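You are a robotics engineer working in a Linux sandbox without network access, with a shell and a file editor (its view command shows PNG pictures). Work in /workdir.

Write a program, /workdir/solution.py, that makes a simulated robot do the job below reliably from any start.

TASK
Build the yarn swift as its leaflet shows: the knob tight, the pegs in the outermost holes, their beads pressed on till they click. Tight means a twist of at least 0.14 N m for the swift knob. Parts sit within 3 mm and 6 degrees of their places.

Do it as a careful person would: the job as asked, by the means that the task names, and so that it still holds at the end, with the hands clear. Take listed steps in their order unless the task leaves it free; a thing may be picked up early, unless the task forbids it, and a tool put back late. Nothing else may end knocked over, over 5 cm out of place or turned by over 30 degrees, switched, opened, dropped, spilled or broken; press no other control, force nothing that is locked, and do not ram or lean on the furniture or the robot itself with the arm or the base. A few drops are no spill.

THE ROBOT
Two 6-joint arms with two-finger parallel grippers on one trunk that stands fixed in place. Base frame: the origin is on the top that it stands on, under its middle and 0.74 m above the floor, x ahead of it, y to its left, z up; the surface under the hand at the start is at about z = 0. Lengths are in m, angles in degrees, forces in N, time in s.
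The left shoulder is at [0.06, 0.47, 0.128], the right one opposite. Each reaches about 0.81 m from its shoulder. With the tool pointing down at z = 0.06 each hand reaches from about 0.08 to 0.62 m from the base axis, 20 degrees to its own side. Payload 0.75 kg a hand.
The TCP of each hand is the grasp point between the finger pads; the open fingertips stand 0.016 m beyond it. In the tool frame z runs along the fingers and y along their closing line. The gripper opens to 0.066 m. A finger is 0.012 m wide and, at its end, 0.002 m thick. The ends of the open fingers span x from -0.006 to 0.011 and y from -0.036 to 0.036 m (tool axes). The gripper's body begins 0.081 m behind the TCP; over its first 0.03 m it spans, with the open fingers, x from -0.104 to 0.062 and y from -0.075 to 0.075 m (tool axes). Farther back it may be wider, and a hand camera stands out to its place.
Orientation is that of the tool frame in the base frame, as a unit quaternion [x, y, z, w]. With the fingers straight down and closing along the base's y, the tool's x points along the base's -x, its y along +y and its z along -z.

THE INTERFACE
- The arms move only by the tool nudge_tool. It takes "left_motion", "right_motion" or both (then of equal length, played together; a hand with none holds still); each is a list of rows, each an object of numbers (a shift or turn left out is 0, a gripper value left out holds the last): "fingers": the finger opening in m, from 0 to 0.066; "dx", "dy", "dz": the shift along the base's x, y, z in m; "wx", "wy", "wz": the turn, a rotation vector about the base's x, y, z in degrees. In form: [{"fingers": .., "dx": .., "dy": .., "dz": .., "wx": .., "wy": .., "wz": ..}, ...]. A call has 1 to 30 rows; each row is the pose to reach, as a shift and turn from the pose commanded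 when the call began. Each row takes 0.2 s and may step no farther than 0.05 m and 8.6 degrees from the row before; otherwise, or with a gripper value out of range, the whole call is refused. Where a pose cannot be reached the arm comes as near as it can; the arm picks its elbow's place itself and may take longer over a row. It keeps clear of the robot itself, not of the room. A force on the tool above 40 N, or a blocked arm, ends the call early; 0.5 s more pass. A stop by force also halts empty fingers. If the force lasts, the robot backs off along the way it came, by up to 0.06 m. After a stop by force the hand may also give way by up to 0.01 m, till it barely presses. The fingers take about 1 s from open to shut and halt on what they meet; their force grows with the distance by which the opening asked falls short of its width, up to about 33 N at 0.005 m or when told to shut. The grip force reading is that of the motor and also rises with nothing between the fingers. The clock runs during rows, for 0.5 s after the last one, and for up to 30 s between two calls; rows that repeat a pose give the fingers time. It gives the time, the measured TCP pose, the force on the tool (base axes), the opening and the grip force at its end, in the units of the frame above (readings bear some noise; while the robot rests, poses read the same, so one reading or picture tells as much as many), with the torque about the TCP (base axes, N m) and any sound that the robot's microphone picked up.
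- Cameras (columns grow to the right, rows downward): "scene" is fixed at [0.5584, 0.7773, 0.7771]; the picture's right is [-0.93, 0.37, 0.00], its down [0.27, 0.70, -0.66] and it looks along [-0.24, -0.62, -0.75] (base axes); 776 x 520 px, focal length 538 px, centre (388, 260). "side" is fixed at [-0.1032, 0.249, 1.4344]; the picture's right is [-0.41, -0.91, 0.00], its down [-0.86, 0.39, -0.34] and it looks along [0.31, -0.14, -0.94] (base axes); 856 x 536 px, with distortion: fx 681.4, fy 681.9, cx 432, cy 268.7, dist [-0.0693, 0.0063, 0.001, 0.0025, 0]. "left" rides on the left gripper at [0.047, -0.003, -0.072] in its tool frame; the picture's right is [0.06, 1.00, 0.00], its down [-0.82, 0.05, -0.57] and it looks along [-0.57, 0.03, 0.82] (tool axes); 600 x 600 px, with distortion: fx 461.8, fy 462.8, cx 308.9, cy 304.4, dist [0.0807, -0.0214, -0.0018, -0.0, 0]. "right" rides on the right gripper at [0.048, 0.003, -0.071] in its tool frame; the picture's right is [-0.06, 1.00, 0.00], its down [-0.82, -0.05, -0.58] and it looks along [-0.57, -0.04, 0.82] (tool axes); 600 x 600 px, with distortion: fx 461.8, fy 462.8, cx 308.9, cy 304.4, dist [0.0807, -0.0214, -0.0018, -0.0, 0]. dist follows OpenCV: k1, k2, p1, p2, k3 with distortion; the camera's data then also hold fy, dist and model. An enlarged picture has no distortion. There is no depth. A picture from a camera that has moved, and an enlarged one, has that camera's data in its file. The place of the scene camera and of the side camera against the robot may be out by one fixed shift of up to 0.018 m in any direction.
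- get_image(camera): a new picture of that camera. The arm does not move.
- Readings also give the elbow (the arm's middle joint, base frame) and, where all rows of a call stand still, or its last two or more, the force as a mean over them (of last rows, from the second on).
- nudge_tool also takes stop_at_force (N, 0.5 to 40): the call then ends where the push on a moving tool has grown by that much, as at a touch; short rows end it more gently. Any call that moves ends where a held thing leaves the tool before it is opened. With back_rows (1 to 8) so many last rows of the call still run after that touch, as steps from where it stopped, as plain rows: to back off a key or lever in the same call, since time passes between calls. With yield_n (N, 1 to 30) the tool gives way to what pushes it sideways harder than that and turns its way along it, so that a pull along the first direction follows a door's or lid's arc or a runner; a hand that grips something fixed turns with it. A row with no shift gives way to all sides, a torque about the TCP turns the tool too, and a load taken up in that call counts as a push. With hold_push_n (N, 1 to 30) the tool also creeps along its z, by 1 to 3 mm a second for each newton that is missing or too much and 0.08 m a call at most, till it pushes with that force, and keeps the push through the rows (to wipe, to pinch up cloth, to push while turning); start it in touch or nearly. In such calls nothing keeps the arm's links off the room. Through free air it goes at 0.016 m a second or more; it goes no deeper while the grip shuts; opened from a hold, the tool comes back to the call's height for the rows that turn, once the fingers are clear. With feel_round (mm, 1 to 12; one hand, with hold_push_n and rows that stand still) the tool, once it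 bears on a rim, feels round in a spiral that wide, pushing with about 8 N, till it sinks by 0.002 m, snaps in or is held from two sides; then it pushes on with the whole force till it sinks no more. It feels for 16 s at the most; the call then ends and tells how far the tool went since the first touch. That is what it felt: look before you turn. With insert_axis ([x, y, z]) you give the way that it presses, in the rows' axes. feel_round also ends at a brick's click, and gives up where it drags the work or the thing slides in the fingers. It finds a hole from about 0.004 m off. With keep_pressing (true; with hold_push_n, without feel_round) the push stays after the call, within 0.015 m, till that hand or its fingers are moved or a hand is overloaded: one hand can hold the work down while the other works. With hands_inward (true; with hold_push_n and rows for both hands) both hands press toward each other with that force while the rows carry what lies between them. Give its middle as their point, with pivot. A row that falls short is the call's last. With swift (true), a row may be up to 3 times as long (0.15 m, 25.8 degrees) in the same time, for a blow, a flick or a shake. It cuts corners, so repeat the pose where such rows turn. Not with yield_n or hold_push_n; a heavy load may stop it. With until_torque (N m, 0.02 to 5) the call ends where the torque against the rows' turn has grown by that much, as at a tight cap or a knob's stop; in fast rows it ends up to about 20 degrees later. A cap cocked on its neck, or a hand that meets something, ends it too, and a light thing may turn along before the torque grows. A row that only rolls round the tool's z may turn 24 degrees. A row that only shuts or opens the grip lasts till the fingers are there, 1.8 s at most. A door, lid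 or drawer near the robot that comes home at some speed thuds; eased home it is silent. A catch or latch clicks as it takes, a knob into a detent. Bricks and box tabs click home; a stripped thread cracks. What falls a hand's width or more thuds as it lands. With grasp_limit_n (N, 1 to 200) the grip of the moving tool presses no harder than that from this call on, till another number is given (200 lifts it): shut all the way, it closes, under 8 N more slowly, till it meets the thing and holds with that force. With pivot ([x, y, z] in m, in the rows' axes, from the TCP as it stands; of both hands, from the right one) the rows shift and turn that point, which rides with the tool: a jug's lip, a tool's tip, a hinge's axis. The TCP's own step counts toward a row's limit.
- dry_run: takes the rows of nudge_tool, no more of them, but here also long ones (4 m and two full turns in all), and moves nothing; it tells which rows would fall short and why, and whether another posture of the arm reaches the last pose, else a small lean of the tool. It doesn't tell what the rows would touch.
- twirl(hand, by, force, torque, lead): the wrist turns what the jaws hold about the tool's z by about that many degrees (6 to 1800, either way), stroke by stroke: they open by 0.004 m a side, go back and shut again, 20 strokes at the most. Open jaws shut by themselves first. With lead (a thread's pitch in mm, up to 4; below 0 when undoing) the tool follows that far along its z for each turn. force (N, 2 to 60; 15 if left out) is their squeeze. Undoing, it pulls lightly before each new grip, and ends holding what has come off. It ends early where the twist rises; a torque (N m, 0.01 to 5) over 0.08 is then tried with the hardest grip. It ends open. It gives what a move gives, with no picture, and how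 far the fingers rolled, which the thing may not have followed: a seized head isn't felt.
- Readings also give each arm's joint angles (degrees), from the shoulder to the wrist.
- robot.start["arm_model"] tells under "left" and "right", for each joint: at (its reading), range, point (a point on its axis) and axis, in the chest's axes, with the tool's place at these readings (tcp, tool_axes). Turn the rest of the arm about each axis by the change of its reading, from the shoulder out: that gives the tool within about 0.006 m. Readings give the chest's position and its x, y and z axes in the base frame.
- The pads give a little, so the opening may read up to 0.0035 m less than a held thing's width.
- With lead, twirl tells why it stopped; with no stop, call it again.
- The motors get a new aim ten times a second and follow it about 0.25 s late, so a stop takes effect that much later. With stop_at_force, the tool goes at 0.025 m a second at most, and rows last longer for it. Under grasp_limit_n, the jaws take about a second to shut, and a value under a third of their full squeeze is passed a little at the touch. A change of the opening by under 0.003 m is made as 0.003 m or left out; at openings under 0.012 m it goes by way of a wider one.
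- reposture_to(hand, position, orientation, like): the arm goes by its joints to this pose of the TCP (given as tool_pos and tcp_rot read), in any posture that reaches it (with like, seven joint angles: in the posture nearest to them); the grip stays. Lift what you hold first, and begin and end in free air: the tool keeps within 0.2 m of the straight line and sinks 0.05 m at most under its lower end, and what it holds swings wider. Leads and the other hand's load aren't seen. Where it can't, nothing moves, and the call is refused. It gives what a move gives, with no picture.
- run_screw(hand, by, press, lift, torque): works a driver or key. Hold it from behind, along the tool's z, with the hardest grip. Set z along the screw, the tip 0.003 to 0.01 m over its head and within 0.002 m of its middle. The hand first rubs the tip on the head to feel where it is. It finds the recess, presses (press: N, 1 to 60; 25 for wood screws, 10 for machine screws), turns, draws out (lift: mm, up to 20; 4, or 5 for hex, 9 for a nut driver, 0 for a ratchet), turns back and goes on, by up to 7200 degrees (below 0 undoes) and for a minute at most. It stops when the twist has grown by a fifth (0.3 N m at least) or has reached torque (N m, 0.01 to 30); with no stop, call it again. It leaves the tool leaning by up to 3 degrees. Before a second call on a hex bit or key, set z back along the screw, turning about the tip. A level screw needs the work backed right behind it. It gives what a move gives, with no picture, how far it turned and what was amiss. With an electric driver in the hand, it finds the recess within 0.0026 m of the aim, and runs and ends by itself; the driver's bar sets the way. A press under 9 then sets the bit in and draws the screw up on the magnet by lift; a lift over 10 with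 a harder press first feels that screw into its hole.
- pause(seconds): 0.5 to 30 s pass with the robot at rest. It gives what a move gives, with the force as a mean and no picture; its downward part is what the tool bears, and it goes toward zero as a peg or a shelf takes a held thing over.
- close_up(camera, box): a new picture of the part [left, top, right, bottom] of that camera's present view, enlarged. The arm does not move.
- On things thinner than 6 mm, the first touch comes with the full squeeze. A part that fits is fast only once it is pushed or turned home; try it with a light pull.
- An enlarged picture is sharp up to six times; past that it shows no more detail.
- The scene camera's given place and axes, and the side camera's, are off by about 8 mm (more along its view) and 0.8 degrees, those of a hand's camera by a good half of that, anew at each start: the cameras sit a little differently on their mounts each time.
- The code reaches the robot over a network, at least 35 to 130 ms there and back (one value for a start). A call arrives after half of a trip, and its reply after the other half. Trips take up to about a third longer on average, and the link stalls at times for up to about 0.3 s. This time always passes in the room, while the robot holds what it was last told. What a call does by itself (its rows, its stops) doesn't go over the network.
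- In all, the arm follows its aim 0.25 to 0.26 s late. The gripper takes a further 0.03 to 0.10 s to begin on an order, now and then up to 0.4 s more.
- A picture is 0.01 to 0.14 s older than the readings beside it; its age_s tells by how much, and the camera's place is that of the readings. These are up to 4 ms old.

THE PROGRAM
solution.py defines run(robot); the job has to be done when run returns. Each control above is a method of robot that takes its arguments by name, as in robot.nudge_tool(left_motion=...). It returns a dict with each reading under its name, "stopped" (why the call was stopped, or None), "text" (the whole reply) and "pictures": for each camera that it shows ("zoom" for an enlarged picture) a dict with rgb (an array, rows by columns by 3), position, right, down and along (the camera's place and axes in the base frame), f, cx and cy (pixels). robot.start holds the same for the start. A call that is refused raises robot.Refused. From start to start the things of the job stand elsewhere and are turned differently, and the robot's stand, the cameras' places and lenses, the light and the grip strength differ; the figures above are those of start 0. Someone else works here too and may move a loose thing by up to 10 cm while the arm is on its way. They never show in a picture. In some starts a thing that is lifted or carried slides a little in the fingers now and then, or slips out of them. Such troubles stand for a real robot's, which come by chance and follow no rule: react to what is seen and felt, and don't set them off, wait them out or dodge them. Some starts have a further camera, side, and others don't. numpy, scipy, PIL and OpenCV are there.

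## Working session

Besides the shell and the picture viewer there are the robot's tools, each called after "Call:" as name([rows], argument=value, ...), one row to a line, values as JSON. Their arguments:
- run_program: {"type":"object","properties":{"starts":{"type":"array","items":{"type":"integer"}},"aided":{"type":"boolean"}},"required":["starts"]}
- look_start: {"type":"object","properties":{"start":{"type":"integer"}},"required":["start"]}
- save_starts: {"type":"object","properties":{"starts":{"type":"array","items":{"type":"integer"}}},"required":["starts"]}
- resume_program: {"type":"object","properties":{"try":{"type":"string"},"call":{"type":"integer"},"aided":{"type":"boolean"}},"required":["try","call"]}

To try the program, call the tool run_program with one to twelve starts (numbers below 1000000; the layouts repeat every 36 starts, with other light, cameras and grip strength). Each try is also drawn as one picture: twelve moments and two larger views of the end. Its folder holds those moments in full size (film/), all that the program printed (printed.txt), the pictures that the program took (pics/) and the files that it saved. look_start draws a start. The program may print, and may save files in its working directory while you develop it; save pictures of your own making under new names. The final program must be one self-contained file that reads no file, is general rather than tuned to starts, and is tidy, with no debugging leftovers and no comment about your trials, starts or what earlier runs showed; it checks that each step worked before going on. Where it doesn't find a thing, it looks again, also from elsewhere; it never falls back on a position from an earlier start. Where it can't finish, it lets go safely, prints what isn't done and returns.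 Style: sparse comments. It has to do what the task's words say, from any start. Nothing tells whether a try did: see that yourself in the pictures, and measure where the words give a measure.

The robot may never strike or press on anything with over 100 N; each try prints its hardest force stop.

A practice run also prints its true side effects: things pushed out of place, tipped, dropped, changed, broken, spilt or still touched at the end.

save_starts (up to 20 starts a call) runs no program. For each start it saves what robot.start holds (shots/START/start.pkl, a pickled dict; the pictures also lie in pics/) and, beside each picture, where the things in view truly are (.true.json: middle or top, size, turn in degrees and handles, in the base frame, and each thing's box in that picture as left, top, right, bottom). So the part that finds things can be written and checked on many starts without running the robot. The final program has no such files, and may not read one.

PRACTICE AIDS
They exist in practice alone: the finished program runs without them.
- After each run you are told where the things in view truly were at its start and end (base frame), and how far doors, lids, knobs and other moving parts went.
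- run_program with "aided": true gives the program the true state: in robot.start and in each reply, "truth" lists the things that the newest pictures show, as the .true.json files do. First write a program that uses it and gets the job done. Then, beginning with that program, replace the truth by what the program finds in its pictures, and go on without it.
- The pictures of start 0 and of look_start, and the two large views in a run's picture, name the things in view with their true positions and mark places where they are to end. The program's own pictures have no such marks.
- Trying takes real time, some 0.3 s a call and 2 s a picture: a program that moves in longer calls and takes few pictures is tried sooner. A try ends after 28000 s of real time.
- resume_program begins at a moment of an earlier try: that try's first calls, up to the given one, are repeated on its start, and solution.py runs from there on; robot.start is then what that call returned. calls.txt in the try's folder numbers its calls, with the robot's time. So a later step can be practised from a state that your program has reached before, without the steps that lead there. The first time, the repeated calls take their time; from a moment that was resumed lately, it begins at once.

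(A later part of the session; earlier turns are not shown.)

```bash
cd /workdir && sed -n 520,1030p src/f_job.py
```

```text
    def lower(self, arm, X, R, tries):
        """Slides the engaged load down to X, working it free where it catches."""
        caught = 0
        while arm.point(arm.offset)[2] > X[2] + .0025 and caught < tries // 2:
            P = arm.point(arm.offset)
            z = max(X[2] - .003, P[2] - (.035 if P[2] < SPINDLE_STEP - .004 else .016))
            arm.move(X * FLAT + z * UP - R @ arm.offset, R, .008)
            P = arm.point(arm.offset)
            trace('lower', arm.load, arm=arm, miss=P - X)
            if P[2] < max(z + .005, X[2] + .0025):
                continue
            caught += 1
            arm.relax()
            if arm.load.kind == 'orange arm' and caught % 2 == 0:
                arm.press(.006)
                for angle in 3, -6, 9, -6:
                    arm.roll(angle, 2)
            else:
                arm.rub(arm.offset, X * FLAT + P[2] * UP, 4)

    def shows(self, view, part):
        """Whether the view shows a part of the swift in its place; a bead may lean aside with its peg."""
        guess, others = copy(part), [other for other in self.loose + self.swift if other is not part]
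        lean, is_bead = 1.5 * (part.kind == 'peg'), part.kind == 'bead'
        if is_bead:
            relocate([view], [guess], .008, others, .001)
        met = fit([view], [guess], [.001, .001, .001, lean, lean, part.is_bar], others, reaches=(10, 7, 4, 2.5, 2))
        trace('seated', guess, met=met, d=guess.p - part.p)
        if met < part.shape.plain or abs(guess.p - part.p)[2] > (.007 if is_bead else .0035):
            return False
        if is_bead:
            part.p = guess.p + (guess.p - view.p) * (part.p - guess.p)[2] / (guess.p - view.p)[2]
        return True

    def leave(self, arm, place, rise):
        """Lets go of the load, and counts it as mounted if it is then seen in its place."""
        part = arm.load
        arm.relax()
        self.release(arm, rise)
        self.mount(part, place)
        view = self.look(arm)
        self.track(view, .006, 6)
        if not self.shows(view, part):
            self.unmount(part)
            raise Failed(f'the {part.kind} is not in its place')

    def mount(self, part, place):
        part.p, part.R = place.p, place.R
        self.loose.remove(part)
        self.swift.append(part)

    def on_spindle(self, part):
        return part.kind not in ('peg', 'bead') and norm((part.p - self.foot.p) * FLAT) < .008 and part.p[2] < SPINDLE_TOP

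    def tap(self, bar):
        """Presses down the high side of a bar that has caught aslant on the spindle."""
        arm, tips = self.lookouts(bar.p)[0], np.array([.002, 0, .016])
        X = bar.world(np.r_[np.sign(bar.R[2, 0]) * .035, np.clip(bar.R[2, 1] / 5, -.009, .009), Bar.height])
        R = self.approach(arm, X, tips, .02, [bar, *self.swift], .008)
        arm.move(X * FLAT + (SEATS[bar.kind] + Bar.height - .006) * UP - R @ tips, R, .004)
        arm.rise(.05)

    def adopt(self, part):
        """Counts a part as mounted if it has turned up in its place."""
        if part.kind in SEATS:
            seat = Part(part.kind, self.foot.p + SEATS[part.kind] * UP, rot_z(bearing(part.R[:, 0])))
            if part.kind != 'knob' and norm(part.p - seat.p) < .004 and tilt_of(part.R) < (4 if part.is_bar else 8):
                self.mount(part, seat)
            elif part.is_bar and self.on_spindle(part) and part.p[2] < seat.p[2] + .012:
                part.lost = True
                self.tap(part)
                raise Failed(f'the {part.kind} is caught on the spindle')
            return
        group, place = (self.pegs, self.hole) if part.kind == 'peg' else (self.beads, self.tip)
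        for end in set(range(4) if part.kind == 'peg' else self.pegs) - set(group):
            if norm(part.p - place(end).p) < .008 and not part.fallen():
                group[end], part.unsure = part, False
                self.mount(part, part)

    def unmount(self, part):
        self.swift.remove(part)
        self.loose.append(part)
        self.beads = {end: bead for end, bead in self.beads.items() if bead is not part}
        part.lost = True

    def tall(self):
        """Balls around whatever stands as high as the cross."""
        balls = self.obstacles(without=self.swift)
        return balls[abs(balls[:, 2] - .09) < .01 + balls[:, 3]]

    def room(self, balls, yaw, bars=2):
        """How far the balls are, from above, from a cross so turned."""
        halves = [SWEEP * heading(yaw + 90 * k) for k in range(bars)]
        return max(min((segment_distance((balls[:, :3] - self.foot.p) * FLAT, -half, half) - balls[:, 3]).min()
                       for half in halves) - Bar.width / 2, .001)

    def bar_yaws(self, bar):
        """Directions in which to lay a bar on the spindle."""
        if bar.kind == 'orange arm':
            return self.cross_yaw() + np.array([90, 270])
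        tall, second = self.tall(), self.find('orange arm')[0].balls()
        return min(range(0, 180, 5), key=lambda yaw: 1 / self.room(tall, yaw) + 1 / self.room(second, yaw, 1)) + np.array([0, 180])

    def stack(self, kind):
        """Puts a part over the spindle."""
        if not self.find(kind):
            return
        if kind == 'column':
            self.make_room()
        part = self.find(kind)[0]
        arm = self.pick(part, lambda: self.plan_mount(part, self.foot.p, self.obstacles(without=[part])))
        arm.rise(.02)
        R = self.upright(arm)
        turns = self.bar_yaws(part) - bearing(R @ arm.load_axes[:, 0]) if part.is_bar else ANY_TURN
        yaw = 0

        def seat():
            return Part(kind, self.foot.p + SEATS[kind] * UP, rot_z(self.cross_yaw() + 90 if kind == 'orange arm' else yaw))

        placing = self.placing(arm, self.foot.p + SPINDLE_TOP * UP, arm.offset, R, opening_for(part), self.obstacles(arm, self.swift),
                               turns, (0, .022, SEATS[kind] - SPINDLE_TOP), -160 * (kind == 'knob'))
        if placing is NOWHERE:
            raise Failed(f'no room to mount the {kind}')
        self.travel(arm, arm.solve(placing.p + .022 * UP, placing.R))
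        yaw = bearing(placing.R @ arm.load_axes[:, 0])
        depth = SPINDLE_TOP - SEATS[kind] - Bar.height / 2 * (kind == 'orange arm')
        place = self.insert(arm, seat, depth, LET_GO.get(kind, 0), 8)
        if kind == 'knob':
            self.start_thread(arm)
            place.p = place.p + .006 * UP
        self.leave(arm, place, max(.135 - arm.pose()[0][2], 0) + .025)

    def start_thread(self, arm):
        """Gives the knob its first turn, and tries it with a light pull."""
        arm.press(.004)
        if arm.roll(162 - arm.command[5], 14, until_torque=.12):
            raise Failed('the knob is cocked')
        arm.relax()
        height = arm.pose()[0][2]
        arm.press(-.007)
        trace('pull', arm.load, arm=arm, rose=arm.pose()[0] - height * UP)
        if arm.pose()[0][2] > height + .0035:
            raise Failed('the knob has not taken the thread')

    def screw(self):
        """Turns the knob home, stroke by stroke."""
        knob = self.find('knob', self.swift)[0]
        arm = min(self.arms, key=lambda arm: norm(arm.pose()[0] - knob.p) if norm(arm.pose()[0] - knob.p) < .1
                  else norm(arm.shoulder - knob.p))
        offset, idle = UP * (knob.hold.height + knob.hold.bite), []
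        q = arm.solve(knob.p + offset + .02 * UP, tool_axes(bearing(knob.p - arm.shoulder)))
        self.travel(arm, np.r_[q[:5], -160], .05)
        for _ in range(12):
            view = self.look(arm)
            if self.track(view, .009, 6) < .5:
                raise Failed('the swift is not where it was')
            met = fit([view], [knob], [0, 0, .001, 0, 0, 0])
            trace('knob', knob, met=met, arm=arm)
            R = align(arm.pose()[1][:, 2], -UP) @ arm.pose()[1]
            arm.move(knob.p + offset, R)
            arm.settle(offset, knob.p, .0006, .002)
            if abs(arm.grip(0) - knob.hold.width) > .005:
                raise Failed('the knob was not gripped')
            stopped = arm.roll(162 - arm.command[5], 14, until_torque=.12)
            trace('stroke', knob, arm=arm, stopped=stopped)
            if stopped:
                break
            idle.append(arm.read('wrist_torque')[2])
            knob.p = knob.p - .001 * UP
            arm.grip(.05)
            arm.roll(-160 - arm.command[5])
        else:
            raise Failed('the knob does not get tight')
        twist = 0
        for _ in range(6):
            if twist < .2:
                arm.roll(2, 1)
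                twist = arm.read('wrist_torque')[2] - np.median(idle or [.15])
                trace('tight', knob, arm=arm)
        arm.relax()
        arm.grip(.05)
        arm.rise(.04)
        knob.p = self.foot.p + SEATS['knob'] * UP
        view = self.look(arm)
        self.track(view, .012, 12)
        if twist < .2 or not self.shows(view, knob):
            raise Failed('the knob is not tight')

    def straddle(self, angle):
        """The pose of a hand over the arm of the cross that points that way."""
        return self.hub() + GRIP_ON_ARM * heading(angle) + .012 * UP, tool_axes(angle + 180)

    def swing(self, arm, end, toward):
        """Straddles that end of the cross and turns it to a bearing."""
        p, R = self.straddle(self.cross_yaw() + 90 * end)
        self.travel(arm, arm.solve(p + .04 * UP, R), .044)
        self.track(self.look(arm), 0, 6)
        start = self.cross_yaw() + 90 * end
        angle = wrap(toward - start)
        arm.move(*self.straddle(start))
        arm.follow([[arm.joints(), *[arm.solve(*self.straddle(a)) for a in start + np.linspace(0, angle, 20)]]], .008)
        self.spin(self.cross(), angle)

    def uncover(self, part):
        """Turns the cross, as far as it turns freely, until a part beneath it lies midway between two arms."""
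        if len(self.cross()) < 2 or norm(part.p - self.foot.p) > SWEEP + .1 or part.p[2] > .05:
            return
        arm, yaw, tall = self.lookouts(self.foot.p)[0], self.cross_yaw(), self.tall()
        least = min(self.room(tall, yaw), .008)
        angles = [a for end in (90, -90) for a in takewhile(lambda a: self.room(tall, yaw + a) >= least, range(0, end, end // 18))]
        angle = max(angles, key=lambda a: self.room(part.balls(), yaw + a) - abs(a) / 1e4)
        if angle:
            end = round((bearing(arm.shoulder - self.foot.p) - yaw - angle / 2) / 90)
            self.swing(arm, end, yaw + 90 * end + angle)
            arm.rise(.04)
            self.track(self.look(arm), 0, 12)

    def steady(self, helper, ends):
        """Turns one of these ends of the cross to the other hand and holds it there; returns that end."""
        def remaining(end):
            return ((wanted - self.cross_yaw() - 90 * end) * helper.side + 35) % 360 - 35

        wanted = bearing(self.other(helper).shoulder - helper.shoulder)
        self.track(self.look_at(helper, self.hub(), 0, -10, .26), .009, 45)
        while True:
            end = min(ends, key=remaining)
            later = max(int((remaining(end) - 10) // 90), 0)
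            self.swing(helper, end + 2 + later * helper.side, wanted + 180)
            if not later:
                break
            helper.rise(.04)
        self.helper = helper
        if abs(helper.grip(0) - Bar.width) > .004:
            raise Failed('the cross was not gripped')
        # Lifting this arm takes up the play, so that the far end does not give way.
        tipped = self.find('teal arm', self.swift)[0].R[:, 2] @ heading(wanted)
        height = helper.pose()[0][2] + (GRIP_ON_ARM + .028) * (np.radians(PLAY) - tipped)
        for lift in np.arange(.003, .0091, .0015):
            if helper.pose()[0][2] < height - .0005:
                helper.press(-lift, 2)
        helper.relax()
        trace('lifted', arm=helper, short=height * UP - helper.pose()[0] * UP, tipped=np.degrees(tipped))
        self.track(self.look(helper), 0, 6)
        return end

    def let_go_of_cross(self):
        helper = self.helper
        try:
            self.park(self.other(helper))
        finally:
            self.helper = None
            helper.relax()
            helper.grip(.044)
            helper.rise(.045)

    def hole(self, end):
        bar = self.find('orange arm' if end % 2 else 'teal arm', self.swift)[0]
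        outward = np.sign(bar.R[:, 0] @ heading(self.cross_yaw() + 90 * end))
        return Part('peg', bar.world(np.array([outward * Bar.HOLES[-1], 0, .0048])), bar.R)

    def tip(self, end, view=None):
        """The place of a bead on that peg, which leans as the view shows."""
        peg = copy(self.pegs[end])
        if view:
            others = [part for part in self.loose + self.swift if part is not self.pegs[end]]
            met = fit([view], [peg], [.0004, .0004, .0006, 1.5, 1.5, 0], others, reaches=(14, 10, 7, 4, 2.5, 2))
            trace('peg', peg, met=met)
        return on_top(peg)

    def bring_over(self, arm, place, depth):
        rim = [part for part in self.swift if part.is_bar or norm((part.p - place.p) * FLAT) < .02]
        placing = self.placing(arm, place.world(depth * UP), arm.offset, self.upright(arm, place.R[:, 2]), opening_for(place),
                               self.obstacles(arm, rim), rises=(0, .028, -depth))
        if placing is NOWHERE:
            raise Failed(f'no room to mount the {place.kind}')
        self.travel(arm, arm.solve(placing.p + .028 * UP, placing.R))

    def approach(self, arm, X, offset, height, parts, gap):
        """Brings a point of the empty hand that high over X, on these parts; returns the tool axes."""
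        placing = self.placing(arm, X, offset, tool_axes(0), gap, self.obstacles(arm, parts))
        if placing is NOWHERE:
            raise Failed(f'no room over the {parts[0].kind}')
        self.travel(arm, arm.solve(placing.p + height * UP, placing.R), gap)
        return placing.R

    def take_next(self, kind):
        """Takes a part of a kind: one that blocks the cross, else the nearest that is easy to take."""
        def plan(part):
            return self.plan_mount(part, self.foot.p, self.obstacles(without=[part]))

        def blocks(part):
            return any(z + r > .07 and norm([x, y, 0] - self.foot.p) - r < SWEEP + .008 for x, y, z, r in part.balls())

        parts = sorted(self.find(kind), key=lambda part: (not blocks(part), part.tries, norm(part.p - self.foot.p)))
        part = next((part for part in parts if blocks(part) or (way := plan(part)) and way.cost < 15), parts[0])
        part.tries += 1
        arm = self.pick(part, lambda: plan(part))
        arm.rise(.025, .008)
        return arm

    def fetch(self, kind):
        """Has a hand wait out of the way with a peg or a bead, held so that it can be mounted."""
        for _ in range(4):
            arm = next((arm for arm in self.arms if arm.load), None) or self.take_next(kind)
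            self.park(arm)
            self.check_load(self.look(arm))
            if arm.load.unsure:
                self.show(arm)
            fit_to_mount = arm.load_axes[2, 2] < -.7 and arm.slid() < .012 and not arm.load.unsure
            if arm in self.builders(arm.load, self.foot.p) and (kind == 'peg' or fit_to_mount):
                return arm, arm.load
            self.put_down(arm)
        raise Failed(f'no {kind} can be held the right way up')

    def set_pegs(self):
        while len(self.pegs) < 4:
            arm, peg = self.fetch('peg')
            end = self.steady(self.other(arm), set(range(4)) - set(self.pegs))
            self.bring_over(arm, self.hole(end), TENON)
            self.leave(arm, self.insert(arm, partial(self.hole, end), TENON, 0, 3), .06)
            self.pegs[end] = peg
            self.let_go_of_cross()

    def set_beads(self):
        while len(self.clicked) < 4:
            waiting = set(self.beads) - self.clicked
            if waiting:
                arm = self.builders(self.beads[min(waiting)], self.foot.p)[0]
                end = self.steady(self.other(arm), waiting)
            else:
                arm, bead = self.fetch('bead')
                end = self.steady(self.other(arm), set(self.pegs) - set(self.beads))
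                self.bring_over(arm, self.tip(end), PIN)
                self.link.sounds = ''
                self.leave(arm, self.perch(arm, end), .03)
                self.beads[end] = bead
            self.click(arm, end)
            self.let_go_of_cross()

    def click(self, arm, end):
        """Presses a bead home with the fingertips, while the other hand weighs on the cross."""
        bead, tips = self.beads[end], np.array([.002, 0, .016 + Bead.height])
        R = align(arm.pose()[1][:, 2], -UP) @ arm.pose()[1]
        if norm(arm.pose()[0] - bead.p) > .08:
            R = self.approach(arm, bead.p, tips, .012, [bead], .04)
            self.track(self.look(arm), .006, 6)
        arm.move(bead.p + .006 * UP - R @ tips, R, fingers=.008)
        arm.settle(tips, bead.p + .005 * UP, .001, .002)
        self.helper.press(.004)
        for depth in np.arange(.009, .034, .004):
            if 'snap' in self.link.sounds or arm.point(tips)[2] < bead.p[2] - .016:
                break
            arm.press(depth)
            trace('press', bead, arm=arm, miss=arm.point(tips) - bead.p, heard=self.link.sounds.strip(), Fh=self.helper.read('wrist_force'))
        arm.move(bead.p + .012 * UP - R @ tips, R, .007)
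        self.helper.relax()
        arm.grip(.04)
        view = self.look(arm)
        self.track(view, .006, 6)
        bead.p = self.tip(end).p
        if not self.shows(view, bead):
            self.unmount(bead)
            raise Failed('the bead has come off')
        if 'snap' not in self.link.sounds:
            raise Failed('the bead did not click')
        self.clicked.add(end)

    def lean(self, view, end):
        """How far that peg, with its bead, leans in its hole; None if the view does not show it there."""
        def leaning(angles):
            return [copy(place).shift(mouth, np.r_[0, 0, 0, angles]) for place in places]

        self.track(view, .006, 6)
        parts = [group[end] for group in (self.pegs, self.beads) if end in group]
        hole, others = self.hole(end), [part for part in self.loose + self.swift if part not in parts]
        mouth, places = hole.world(TENON * UP), [hole, on_top(hole)][:len(parts)]
        guesses = max(map(leaning, grid(24, 3)), key=lambda guesses: sum(view.match(g, np.zeros((1, 3)), others) for g in guesses))
        met = fit([view], guesses, [.001, .001, .001, 2, 2, 0], others, mouth, reaches=(10, 7, 4, 2.5, 2))
        trace('peg', guesses[0], met=met, lean=tilt_of(hole.R.T @ guesses[0].R), off=guesses[0].world(TENON * UP) - mouth)
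        if met < .4:
            return None
        for part, guess in zip(parts, guesses):
            part.p, part.R = guess.p, guess.R
        return tilt_of(hole.R.T @ guesses[0].R)

    def straighten(self, end):
        """Takes a leaning peg by its top and rocks it upright."""
        for arm in self.arms:
            if arm.load:
                self.put_down(arm)
        peg, pads, top = self.pegs[end], np.array([.002, 0, .007]), UP * (.093 if end in self.beads else .072)
        arm = self.builders(peg, self.foot.p)[0]
        self.steady(self.other(arm), {end})
        R = self.approach(arm, peg.world(top), pads, .045, [peg, self.beads.get(end)], .05)
        if self.lean(self.look(arm), end) is not None:
            arm.move(peg.world(top) - R @ pads, R)
            arm.grip(0)
            arm.reach(pads, self.hole(end).world(top), R, .001)
            arm.press(.005)
            arm.relax()
            arm.grip(.05)
            arm.rise(.045)
        self.let_go_of_cross()

    def inspect(self):
        """Checks that every peg stands upright in its hole, with its bead."""
        for end, peg in self.pegs.items():
            for aside in 0, 50, -50, 0:
                lean = self.lean(self.look_at(self.lookouts(peg.p)[0], peg.p, aside, -10, .3), end)
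                if lean is not None and lean < 4.5:
                    break
                if lean is not None:
                    self.straighten(end)
            else:
                raise Failed('a peg does not stand upright')

    def lift_hands(self):
        for arm in sorted(self.arms, key=lambda arm: arm is self.helper):
            p = arm.pose()[0]
            arm.carry()
            arm.relax()
            if arm is self.helper:
                self.let_go_of_cross()
                continue
            if arm.load in self.swift or not arm.holds():
                if arm.load in self.loose:
                    arm.load.lost = True
                arm.load = None
                arm.grip(min(arm.gap() + .014, OPEN))
            over_spindle = norm((p - self.foot.p) * FLAT) < .04
            arm.rise(max(.17 * over_spindle - p[2], .04 * (p[2] < .22)))

    def recover(self):
        """Brings the hands clear, finds the swift and what was lost, and sets down what has to be taken anew."""
        self.lift_hands()
        self.find_swift()
        for arm in self.arms:
            keep = arm.load and (arm.load.kind == 'peg' or arm.load.kind == 'bead' and arm.load.unsure)
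            if arm.load and not (self.measure_load(self.look(arm)) and keep):
                self.put_down(arm)
        for part in [part for part in self.loose if part.lost]:
            self.search(part)
            if part.p[2] > .015:
                self.adopt(part)

    def find_swift(self):
        arm = min(self.arms, key=lambda arm: (arm.load is not None, norm(arm.shoulder - self.foot.p)))
        if self.other(arm).load:
            self.park(self.other(arm))
        if self.track(self.look_at(arm, self.hub(), 0, -10, .3), .02, 90) < .5:
            was = self.foot.p
            self.search(self.foot)
            for part in self.swift[1:]:
                part.p = part.p + self.foot.p - was
            self.track(self.look_at(arm, self.hub(), 0, -10, .3), .009, 90)

    def attempt(self, step):
        """Does a step; gives up after several failures with no part mounted in between."""
        failures, best = 0, 0
        while True:
            try:
                if failures and self.swift:
                    self.recover()
                if failures > 1 and step == self.set_beads:
                    self.inspect()
                return step()
            except (Failed, ValueError):
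                trace('FAILED ' + str(sys.exc_info()[1])[:150], tb=traceback.format_exc()[-60:] * (sys.exc_info()[0] is not Failed))
                failures = 1 if len(self.swift) > best else failures + 1
                best = max(best, len(self.swift))
                if failures > 6:
                    raise

    def stand_down(self):
        """Lets go of everything safely and parks the arms."""
        with suppress(Failed):
            if self.swift:
                self.lift_hands()
        for arm in self.arms:
            with suppress(Failed, ValueError):
                if arm.load:
                    self.put_down(arm)
            with suppress(Failed):
                self.park(arm)

    def steps(self):
        return [('find the parts', self.survey), *[(f'mount the {kind}', partial(self.stack, kind)) for kind in SEATS],
                ('tighten the knob', self.screw), ('set the pegs', self.set_pegs), ('press on the beads', self.set_beads),
                ('check the pegs', self.inspect)]

    def work(self, steps):
        for k, (_, step) in enumerate(steps):
            try:
                self.attempt(step)
            except (Failed, ValueError) as failure:
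                print(f'Stopped, as {failure}. Not done: {", ".join(name for name, _ in steps[k:])}.')
                self.stand_down()
                return
        for arm in self.arms:
            with suppress(Failed):
                self.park(arm)


def run(robot):
    job = Job(robot)
    job.work(job.steps())
```

```bash
cd /workdir && cat src/d_find.py src/e_plan.py
```

```text
class Table:
    """The table from above: where it is bare, and where the leaflets and the wall stand."""
    CELL = .005

    def __init__(self, views):
        self.cells = np.moveaxis(np.mgrid[-.1:.8:self.CELL, -.7:.7:self.CELL, 0:1][..., 0], 0, -1)
        bare, white, count = np.zeros((3, *self.cells.shape[:2]))
        for view in views:
            u = view.project(self.cells)
            seen = view.at(view.free, u) & (norm(self.cells - view.p) < 3 * view.p[2])
            bare = np.maximum(bare, seen * view.share('table', u))
            white, count = white + seen * view.share('white', u), count + seen
        bare = cv2.morphologyEx(np.uint8(bare > .6), cv2.MORPH_OPEN, np.ones((3, 3)))
        paper = cv2.blur((white / np.maximum(count, 1) > .3) * 1., (7, 7)) > .3
        paper = np.uint8(paper & (bare == 0) & (self.cells[..., 0] > .33))
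        paper = cv2.morphologyEx(paper, cv2.MORPH_OPEN, np.ones((7, 15)))
        self.depth = np.cumsum(np.maximum.accumulate(paper), axis=0) * self.CELL
        _, labels, stats, _ = cv2.connectedComponentsWithStats(bare & (self.depth == 0))
        top = cv2.findNonZero(np.uint8(labels == 1 + stats[1:, 4].argmax()))
        self.top = cv2.fillConvexPoly(np.zeros_like(bare), cv2.convexHull(top), 1) & (self.depth < .012)
        self.room = cv2.distanceTransform(self.top, cv2.DIST_L2, 5) * self.CELL
        self.bare = bare > 0

    def at(self, image, X):
        i = np.rint((X - self.cells[0, 0])[..., :2] / self.CELL).astype(int)
        i = np.clip(i, 0, np.array(image.shape) - 1)
        return image[i[..., 0], i[..., 1]]

    def balls(self, parts):
        """The leaning leaflets, and whatever else covers the table apart from these parts."""
        depth, cells = self.depth[::2, ::4], self.cells[::2, ::4]
        slope = (depth > 0) & (depth < .2)
        leaflets = np.c_[cells[slope][:, :2] + [.008, 0], depth[slope] * 1.37 - .006, np.full(slope.sum(), .01)]
        covered = (self.top > 0) & ~self.bare & (self.depth == 0)
        for part in parts:
            half = part.R[:, 0] * (part.shape.radius - .014) * part.is_bar
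            reach = .028 if part.is_bar else part.shape.radius + .014
            covered &= (segment_distance(self.cells, part.p - half, part.p + half) > reach) | (part.kind == 'peg')
        covered = cv2.erode(np.uint8(covered), np.ones((3, 3)))
        cells = self.cells[::2, ::2][cv2.dilate(covered, np.ones((2, 2)))[::2, ::2] > 0]
        return np.vstack([leaflets, np.c_[cells + .013 * UP, np.full(len(cells), .007)]])


def merit(views, part, others=(), lean=None):
    """Fits a part, on the table unless a lean is allowed; tells from 0 to 1 how well its edges and colours agree."""
    views = [view for view in views if len(view.outline(part, others)[0]) >= 8]
    if not views:
        return 0
    if lean is None:
        swing = 3 * (part.is_bar or part.fallen() and part.kind != 'bead')
        edges = fit(views, [part], [.004, .004, 0, 0, 0, swing], others, part.middle(), reaches=(6, 4, 3, 2)[not swing:])
    else:
        edges = fit(views, [part], [.005] * 3 + [lean] * 3, others, part.middle(), reaches=(12, 9, 6, 4, 3, 2))
    colours = sorted(view.match(part, np.zeros((1, 3)), others)[0] for view in views)
    return edges * max(np.mean(colours[len(colours) // 2:]), 0)


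def peaks(places, scores, floor, apart):
    out = []
    for i in np.argsort(-scores):
        if scores[i] < floor:
            break
        if all(norm(places[i] - places[j]) > apart for j in out):
            out.append(i)
    return out


def round_places(views, models, table):
    """Likely places of a part that rests as one of these models does at the origin."""
    model, cells = models[0], np.mgrid[-.1:.75:.0025, -.7:.7:.0025, 0:1].reshape(3, -1).T
    cells = cells[table.at(table.room, cells) > 0]
    inner = cells + UP * (.012 if model.kind == 'foot' else model.middle()[2] * 1.2)
    total = np.zeros((len(models), len(cells)))
    for view in views:
        coloured = cv2.dilate(view.classes[..., CLASSES.index(model.shape.colour)], np.ones((9, 9))) * view.free
        likely = np.flatnonzero((view.at(coloured, view.project(inner)) > 150) & (norm(cells - view.p) < .7))
        tiles = np.floor(cells[likely] / .08) @ [100, 1, 0]
        for tile in np.unique(tiles):
            members = likely[tiles == tile]
            middle = cells[members].mean(0)
            total[:, members] += np.maximum([view.match(m.moved(middle), cells[members] - middle) for m in models], 0) ** 2
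    return [models[total[:, i].argmax()].moved(cells[i]) for i in peaks(cells, total.max(0), .2, .02)[:12]]


def bar_places(views, kind, table, fallen):
    shape, X = SHAPES[kind], table.cells + UP * Bar.height
    colours, total = 0, 1e-3
    for view in views:
        u = view.project(X)
        weight = view.at(view.free, u) * view.p[2] ** 4 / norm(X - view.p) ** 6
        colours, total = colours + weight * [view.share(shape.band, u), view.share('wood', u)], total + weight
    band, wood = np.float32(colours / total * table.top)
    around, scores, yaws = grid(.171, table.CELL).reshape(69, 69, 3).transpose(1, 0, 2), [], np.arange(0, 180, 2)
    for yaw in yaws:
        x, y, _ = np.moveaxis(abs(around @ rot_z(yaw)), -1, 0)
        on, banded = (x < shape.radius) & (y < shape.width / 2), (x > Bar.BAND[0]) & (x < Bar.BAND[1])
        scores.append(np.prod([cv2.filter2D(image, -1, np.float32(mask / mask.sum()))
                               for image, mask in ((band, on & banded), (wood, on & ~banded))], axis=0).ravel())
    cells, scores = table.cells.reshape(-1, 3), np.array(scores)
    places = [Part(kind, cells[i], rot_z(yaws[scores[:, i].argmax()])) for i in peaks(cells, scores.max(0), .08, .05)[:3]]
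    places = [roll for place in places for roll in (place.rolls() if fallen else [place])]
    for place in places:
        fit(views, [place], [.005, .005, 0, 0, 0, 3], reaches=(10, 7))
    return places


def blobs(views, colour, table, known):
    """Points in space at which the views agree on a colour that no known part accounts for."""
    cells, votes = table.cells[:, :, None] + np.arange(.005, .2, .01)[:, None] * UP, 0
    for view in views:
        fresh = np.uint8(view.free)
        for ball in (ball for part in known if part.shape.colour in colour for ball in part.balls()):
            radius = (ball[3] + .003) * view.f[0] / norm(ball[:3] - view.p)
            cv2.circle(fresh, np.clip(view.project(ball[:3]), -5000, 5000).astype(int).tolist(), int(radius), 0, -1)
        votes = votes + view.at(fresh * (view.classes[..., CLASSES.index(colour)] / 255 - .5), view.project(cells))
    labels = ndimage.label((votes > .6) & (table.room[..., None] > 0))[0]
    weights = np.bincount(labels.ravel(), votes.ravel() * (labels.ravel() > 0))
    return [np.average(cells[labels == k], 0, votes[labels == k] ** 3) for k in np.argsort(-weights)[:4] if weights[k] > 3]


def places_aloft(views, kind, table, known):
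    """Likely places of a part that leans against other things or lies on them."""
    model = Part(kind, np.zeros(3)).lay(0, 0, 0)
    if model.is_bar:
        groups = [((a + b) / 2, [turn(roll * unit(b - a)) @ align(heading(0), unit(b - a)) for roll in range(0, 360, 15)])
                  for a, b in combinations(blobs(views, model.shape.band, table, known), 2) if abs(norm(b - a) - .115) < .025]
    else:
        tilts = range(0, {'bead': 1, 'peg': 181, 'knob': 181}.get(kind, 91), 15)
        turns = [rot_z(toward) @ rot_y(tilt) for tilt in tilts
                 for toward in np.linspace(0, 360, int(1 + 18 * heading(tilt)[1]), endpoint=False)]
        groups = [(spot, turns) for spot in blobs(views, model.shape.colour, table, known)]
    places = []
    for spot, turns in groups:
        guesses = [copy(model).shift(model.middle(), np.r_[spot - model.middle(), turn_of(R)]) for R in turns]
        places += likeliest(views[-3:], guesses, grid(.012, .004, np.eye(3)), 6 + 6 * model.is_bar, known)
    for place in places:
        place.hold = BAR_ON_EDGE if place.is_bar and abs(place.R[2, 1]) > abs(place.R[2, 2]) else place.hold
        place.score = merit(views, place, known, 6 * (kind != 'bead')) - .08
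    level = [copy(place).face(UP) for place in sorted(places, key=lambda place: -place.score)[:2] if not place.is_bar]
    for place in level:
        place.score = merit(views, place, known, 0) - .03
    return places + level


def detect(views, wanted, table, known=(), fallen=False):
    """Finds the wanted number of each kind of part on the table, apart from the known ones."""
    places = []
    for kind in sorted(set(wanted) | ({'bead', 'collar'} if {'bead', 'collar'} & set(wanted) else set())):
        model = Part(kind, .009 * UP * (kind == 'peg'))
        places += bar_places(views, kind, table, fallen) if model.is_bar else round_places(views, [model], table)
        if fallen and kind in wanted and kind not in ('foot', 'bead') and not model.is_bar:
            places += round_places(views, [copy(model).lay(0, toward, 90) for toward in range(0, 180, 10)], table)
    for place in places:
        place.score = merit(views, place, known)
    taken = []
    for place in sorted(places, key=lambda place: -place.score):
        if place.score > .18 and all(norm((place.middle() - other.middle())[:2]) > .015 or other.p[2] > .03
                                     for other in [*known, *taken]):
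            taken.append(place)
    return [place for kind, count in wanted.items() for place in [t for t in taken if t.kind == kind][:count]]


def find_bore(views, part, others):
    """The direction of the dark bore of the knob or of a bead; None if the views do not show a bead's."""
    is_bead = part.kind == 'bead'
    ways = unit(np.random.default_rng(0).normal(size=(4000, 3))) if is_bead else np.array([-part.R[:, 2], part.R[:, 2]])
    across = unit(np.cross(ways, [.3, .9, .1]))
    around = np.array([np.cos(a) * across + np.sin(a) * np.cross(ways, across) for a in np.arange(12) * np.pi / 6])
    scores = np.zeros(len(ways))
    for view in views:
        seen = copy(part)
        if fit([view], [seen], [.004, .004, .004, 0, 0, 0], others, reaches=(6, 4, 3, 2)) < .5 * part.shape.plain:
            continue
        centres = seen.middle() + ways * part.shape.height / 2
        light = np.log(cv2.GaussianBlur(view.rgb.max(2), (0, 0), 1) + 10.)
        inner, outer = (view.at(light, view.project(X)) for X in (centres + .0028 * around, centres + .006 * around))
        facing = (unit(view.p - centres) * ways).sum(1)
        darkness = np.percentile(outer, 25, axis=0) - np.percentile(inner, 75, axis=0)
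        scores += (np.maximum(darkness, 0) - .15) * (facing > .35) * view.sees(centres)
    trace('bore', part, score=scores.max(), way=ways[scores.argmax()] / 1000)
    if not is_bead:
        return ways[scores.argmax()]
    weights = np.maximum(scores - .7 * scores.max(), 0) * (ways @ ways[scores.argmax()] > .9)
    return unit(weights @ ways) if scores.max() > .2 else None


def end_for_end(part):
    return copy(part).face(-part.R[:, 2])


def relocate(views, parts, reach, others=(), step=.0015):
    """Shifts parts that stand on the table to where their colours fit best."""
    shifts = grid(reach, step)
    scores = sum(view.match(part, shifts, [*parts, *others]) for view in views for part in parts)
    best = shifts[np.argmax(scores - .1 * norm(shifts) / reach)]
    for part in parts:
        part.p = part.p + best


def likeliest(views, guesses, shifts, count, others=()):
    """The few guesses whose colours fit best, each moved by its best shift."""
    scores = np.array([sum(view.match(guess, shifts, others) for view in views) - 2 * norm(shifts) for guess in guesses])
    return [guesses[i].moved(shifts[scores[i].argmax()]) for i in np.argsort(-scores.max(1))[:count]]


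def fit_load(view, part):
    """Fits the part that the camera's own hand holds, however it has slid; returns the share of its outline met."""
    view, (p, R), shape = view.between_fingers(), view.arm.pose(), part.shape
    pads, long = p + R[:, 2] * part.hold.bite, part.is_bar or shape.height > .04
    usual = len(view.outline(part)[0]) + 1

    def held(guess):
        middle = guess.world(UP * np.clip(guess.local(pads)[2], 0, shape.height))
        ahead, across, along = (middle - pads) @ R
        return abs(across) < .005 and abs(ahead - .002) < shape.radius + .002 and -.012 < along < .008

    def refine(guess, lean, reaches):
        guess, lean = copy(guess), lean * (part.kind != 'bead')
        fit([view], [guess], [.003, .001 + lean / 3000, .003, lean, lean, part.is_bar], (), pads, R, reaches)
        met = fit([view], [guess], [.002, .001, .002, long, 2 * long, part.is_bar], (), pads, R, (4, 3, 2, 2))
        shown = min(len(view.outline(guess)[0]) / usual, 1)
        return met * shown * held(guess) - .08 * (lean > 0 and not long), guess

    slid, = likeliest([view], [part], grid(.008, .001, R.T[::2]), 1)
    fits = [refine(part, 0, ()), refine(slid, 0, (12, 8, 5)), refine(slid, 3, (14, 9, 6, 4))]
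    fits += [refine(guess, 3, (25, 18, 12, 8, 5)) for guess in (part, slid) if long]
    if max(met for met, _ in fits) < shape.plain + .1 * long:
        guesses = [part.moved(depth * R[:, 2]).shift(pads, np.r_[0, 0, 0, angles])
                   for angles in grid(30 * (part.kind != 'bead'), 7.5, R.T[:2]) for depth in np.arange(-.01, shape.height, .01)]
        guesses = likeliest([view], [part, *filter(held, guesses)], grid(.007, .003, R.T), 16)
        fits += [(met - .05, guess) for met, guess in (refine(guess, 6, (25, 18, 12, 8, 5)) for guess in guesses)]
    met, best = max(fits, key=lambda entry: entry[0])
    part.p, part.R = best.p, best.R
    return met

Placing = namedtuple('Placing', 'cost p R')
Plan = namedtuple('Plan', 'cost arm p R offset direct')
NOWHERE = Placing(np.inf, None, None)
ANY_TURN, RISES, PITCHES = range(0, 360, 15), (0, .02, .045), (0, -10, -20, -30, -40, 15, 30)
SIGHT = rot_y(-20) @ UP


def opening_for(part):
    return min(part.hold.width + (.022, .012, .012, .009)[part.cramped], OPEN)


def tips_below(point, R):
    """How far the fingertips reach below a point of the hand."""
    return max(R[2] @ (point - (x, 0, .016)) for x in (-.004, .008))


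def hover(R):
    """How far above a part the hand can be and still have it in the picture."""
    return .028 if R[2, 0] < -.6 else .045


def best_of(plans):
    return min((plan for plan in plans if plan.cost < np.inf), key=lambda plan: plan.cost, default=None)


class Scene:
    """What stands where, and how the arms get at it."""
    POLE = np.vstack([ball_ring(.03 * UP, .032, .02), ball_line(.06 * UP, .1 * UP, .037, 3),
                      ball_line(.12 * UP, [-.06, 0, .5], .03, 14)])

    def __init__(self, arms):
        self.arms, self.loose, self.swift = arms, [], []
        self.table, self.fixed, self.helper = None, self.POLE, None

    def other(self, arm):
        return self.arms[1 - self.arms.index(arm)]

    def obstacles(self, arm=None, without=()):
        """Balls around all things, and around the other arm if one is named."""
        held = [a.load for a in self.arms]
        balls = [part.balls() for part in self.loose + self.swift if part not in without and part not in held and not part.lost]
        return np.vstack([self.fixed, *balls, *([self.other(arm).balls()] if arm else [])])

    def upward(self, arm, q, height):
        p, R = arm.pose(q)
        if height < p[2] + .002:
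            return [q]
        inward = unit((arm.shoulder - p) * FLAT)
        tops = p * FLAT + height * UP + np.arange(0, .15, .006)[:, None] * inward
        return arm.line(q, next((top for top in tops if arm.solve(top, R)[2] > arm.LOW[2] + 3), tops[0]))

    def route(self, arm, start, goal, gap):
        """The lowest clear way up, across and down, or None."""
        balls, loaded = self.obstacles(arm), arm.load is not None

        def room(q):
            return min(arm.clearance(q, g, balls, loaded) for g in {gap, arm.gap()})

        for margin, graze in (.022, .002), (.012, .002), (.004, .008):
            for height in np.arange(min(arm.pose(start)[0][2], arm.pose(goal)[0][2]), .37, .015):
                up, down = self.upward(arm, start, height), self.upward(arm, goal, height)
                across = np.linspace(up[-1], down[-1], int(abs(up[-1] - down[-1]).max() / 2.5) + 2)
                if (all(arm.slack(q) > -2 and arm.lowest(q) > .03 and room(q) > margin for q in across) and
                        all(min(map(room, leg)) > min(room(leg[0]) - graze, .003) for leg in (up, down))):
                    return [leg for leg in (up, list(across), down[::-1]) if len(leg) > 1]
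        return None

    def rest_pose(self, arm):
        return arm.solve(arm.shoulder * FLAT + .2 * heading(10 * arm.side) + .3 * UP, tool_axes(10 * arm.side))

    def rests(self, arm):
        return norm(arm.pose()[0] - arm.pose(self.rest_pose(arm))[0]) < .04

    def travel(self, arm, goal, fingers=None):
        other = self.other(arm)
        if other is not self.helper and other.load is None and not self.rests(other):
            self.park(other)
        self.drive(arm, goal, fingers)

    def park(self, arm):
        self.drive(arm, self.rest_pose(arm))

    def drive(self, arm, goal, fingers=None):
        if arm.name in arm.link.adrift:
            arm.sync()
        gap, start = arm.gap() if fingers is None else fingers, arm.joints()
        legs = self.route(arm, start, goal, gap)
        for via in [] if legs else [self.rest_pose(arm) + np.eye(6)[5] * roll for roll in (0, 90, -90)]:
            halves = self.route(arm, start, via, gap), self.route(arm, via, goal, gap)
            if all(halves):
                legs = halves[0] + halves[1]
                break
        if not legs:
            raise Failed(f'no clear way for the {arm.name} arm')
        arm.follow(legs, fingers=fingers)

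    def placing(self, arm, X, offset, R, gap, balls, turns=ANY_TURN, rises=RISES, roll=0, loaded=False):
        """The best of these turns about the vertical for a hand whose point at offset is to be at X."""
        best = NOWHERE
        for angle in turns:
            S = rot_z(angle) @ R
            way = [arm.solve(X - S @ offset + rise * UP, S) for rise in rises]
            slack = min(map(arm.slack, way))
            if slack <= 0:
                continue
            # The last degrees of the elbow add hardly any reach.
            slack = min(slack, (min(q[2] for q in way) - arm.LOW[2]) ** 2 / 60)
            cost = 4 / (slack + 2) + ((way[0][5] - roll) / 130) ** 2 + abs(way[0][3]) / 40
            if cost < best.cost:
                room = min(arm.clearance(q, gap, balls, loaded) for q in way)
                cost += (.01 / room) ** 2 if room > .001 else np.inf
                best = min(best, Placing(cost, X - S @ offset, S), key=lambda placing: placing.cost)
        return best

    def grasp(self, arm, part, pitch, turns, balls, aside=0):
        """The best of these turns for taking a part with the hand so pitched."""
        R, touch = tool_axes(0, pitch), np.array([.002 * (part.kind != 'knob'), 0, part.hold.bite])
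        X = part.world(np.array([aside, 0, part.hold.height]))
        if part.is_bar:
            turns, own = bearing(part.R[:, 0]) + np.array([0, 180]), part.balls()
            balls = np.vstack([balls, own[norm(own[:, :3] - X) > .05]])
        X[2] = max(X[2], tips_below(touch, R) + .0015)
        cost, p, R = self.placing(arm, X, touch, R, opening_for(part), balls - [0, 0, 0, .005 * (part.cramped > 2)], turns)
        return Plan(cost + abs(pitch) / 12, arm, p, R, None if R is None else (part.p - p) @ R, True)

    def plan(self, part, balls, target=None, arms=None, rises=RISES, pitches=PITCHES):
        """The best arm and grip to take a standing part from among the balls and bring it to a target, or None."""
        plans, there = [], self.obstacles(without=[part, *self.swift])
        for arm in arms or self.arms:
            for pitch in pitches:
                if any(plan.cost < abs(pitch) / 12 for plan in plans):
                    continue
                plan = self.grasp(arm, part, pitch, ANY_TURN, balls)
                if plan.cost < np.inf and target is not None:
                    placing = self.placing(arm, target, plan.offset, tool_axes(0, pitch), opening_for(part), there, rises=rises)
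                    plan = plan._replace(cost=plan.cost + placing.cost)
                plans.append(plan)
        return best_of(plans)

    def plan_turn(self, part, arms):
        """Any grip on a part, best one from which the hand can turn it as far upright as may be; or None."""
        balls, tilt, plans = self.obstacles(without=[part]), tilt_of(part.R), []
        if part.is_bar:
            # The middle is left for the other hand.
            plans = [self.grasp(arm, part, pitch, None, balls, aside)
                     for arm, pitch, aside in product(arms, PITCHES, (.045, -.045, .07, -.07))]
        for arm, pitch, side in product(arms * (not part.is_bar), range(-50, 41, 10), (1, -1)):
            swing = (50 - pitch) * (side < 0) if part.kind == 'peg' else 45 + side * (pitch + 5)
            swing = swing if part.kind == 'bead' else 90 * (swing >= 90)
            plan = self.grasp(arm, part, pitch, [bearing(side * part.R[:, 2])] if 20 < tilt < 160 else ANY_TURN, balls)
            plans.append(plan._replace(cost=plan.cost + max(tilt - swing, 0) / 6))
        return best_of(plan._replace(direct=False) for plan in plans)

    def resting(self, arm, spot, tilt):
        """Where the hand rests its load on a spot; one that stays tilted points sideways, to be taken again."""
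        axis = tool_axes(0) @ arm.load_axes[:, 2]
        part = copy(arm.load).lay(spot, bearing(axis), tilt)
        R = align(axis, part.R[:, 2]) @ tool_axes(0)
        X = spot + UP * max(part.middle()[2], tips_below(arm.middle(), R) + .001)
        sideways = bearing(spot - arm.shoulder) - bearing(axis) + np.r_[60:121:15, 240:301:15]
        turns = sideways if tilt and not part.is_bar else ANY_TURN
        return self.placing(arm, X, arm.middle(), R, opening_for(part), self.obstacles(arm), turns, loaded=part.is_bar)

    def viewpoint(self, arm, X, aside=0, pitch=0, distance=.26):
        """Joints from which the camera sees X, about as far away and aside from the arm's plane as asked."""
        balls = self.obstacles()
        choices = [(abs(a - aside) / 30 + abs(b - pitch) / 15 + abs(d - distance) / .06, a, b, d)
                   for a in range(-150, 151, 15) for b in range(-40, 21, 10) for d in np.arange(.14, .43, .04)]
        for _, a, b, d in sorted(choices):
            R = tool_axes(bearing(X - arm.shoulder) + a * arm.side, b)
            p = X - R @ (arm.mount[0] + d * SIGHT)
            q = arm.solve(p, R)
            if arm.slack(q) > 3 and (p[2] > .06 and arm.clearance(q, OPEN, balls) > .025 if self.table else
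                                     p[2] > .19 and .08 < p[0] < .46):
                return q
        raise Failed('no place to look from')
```

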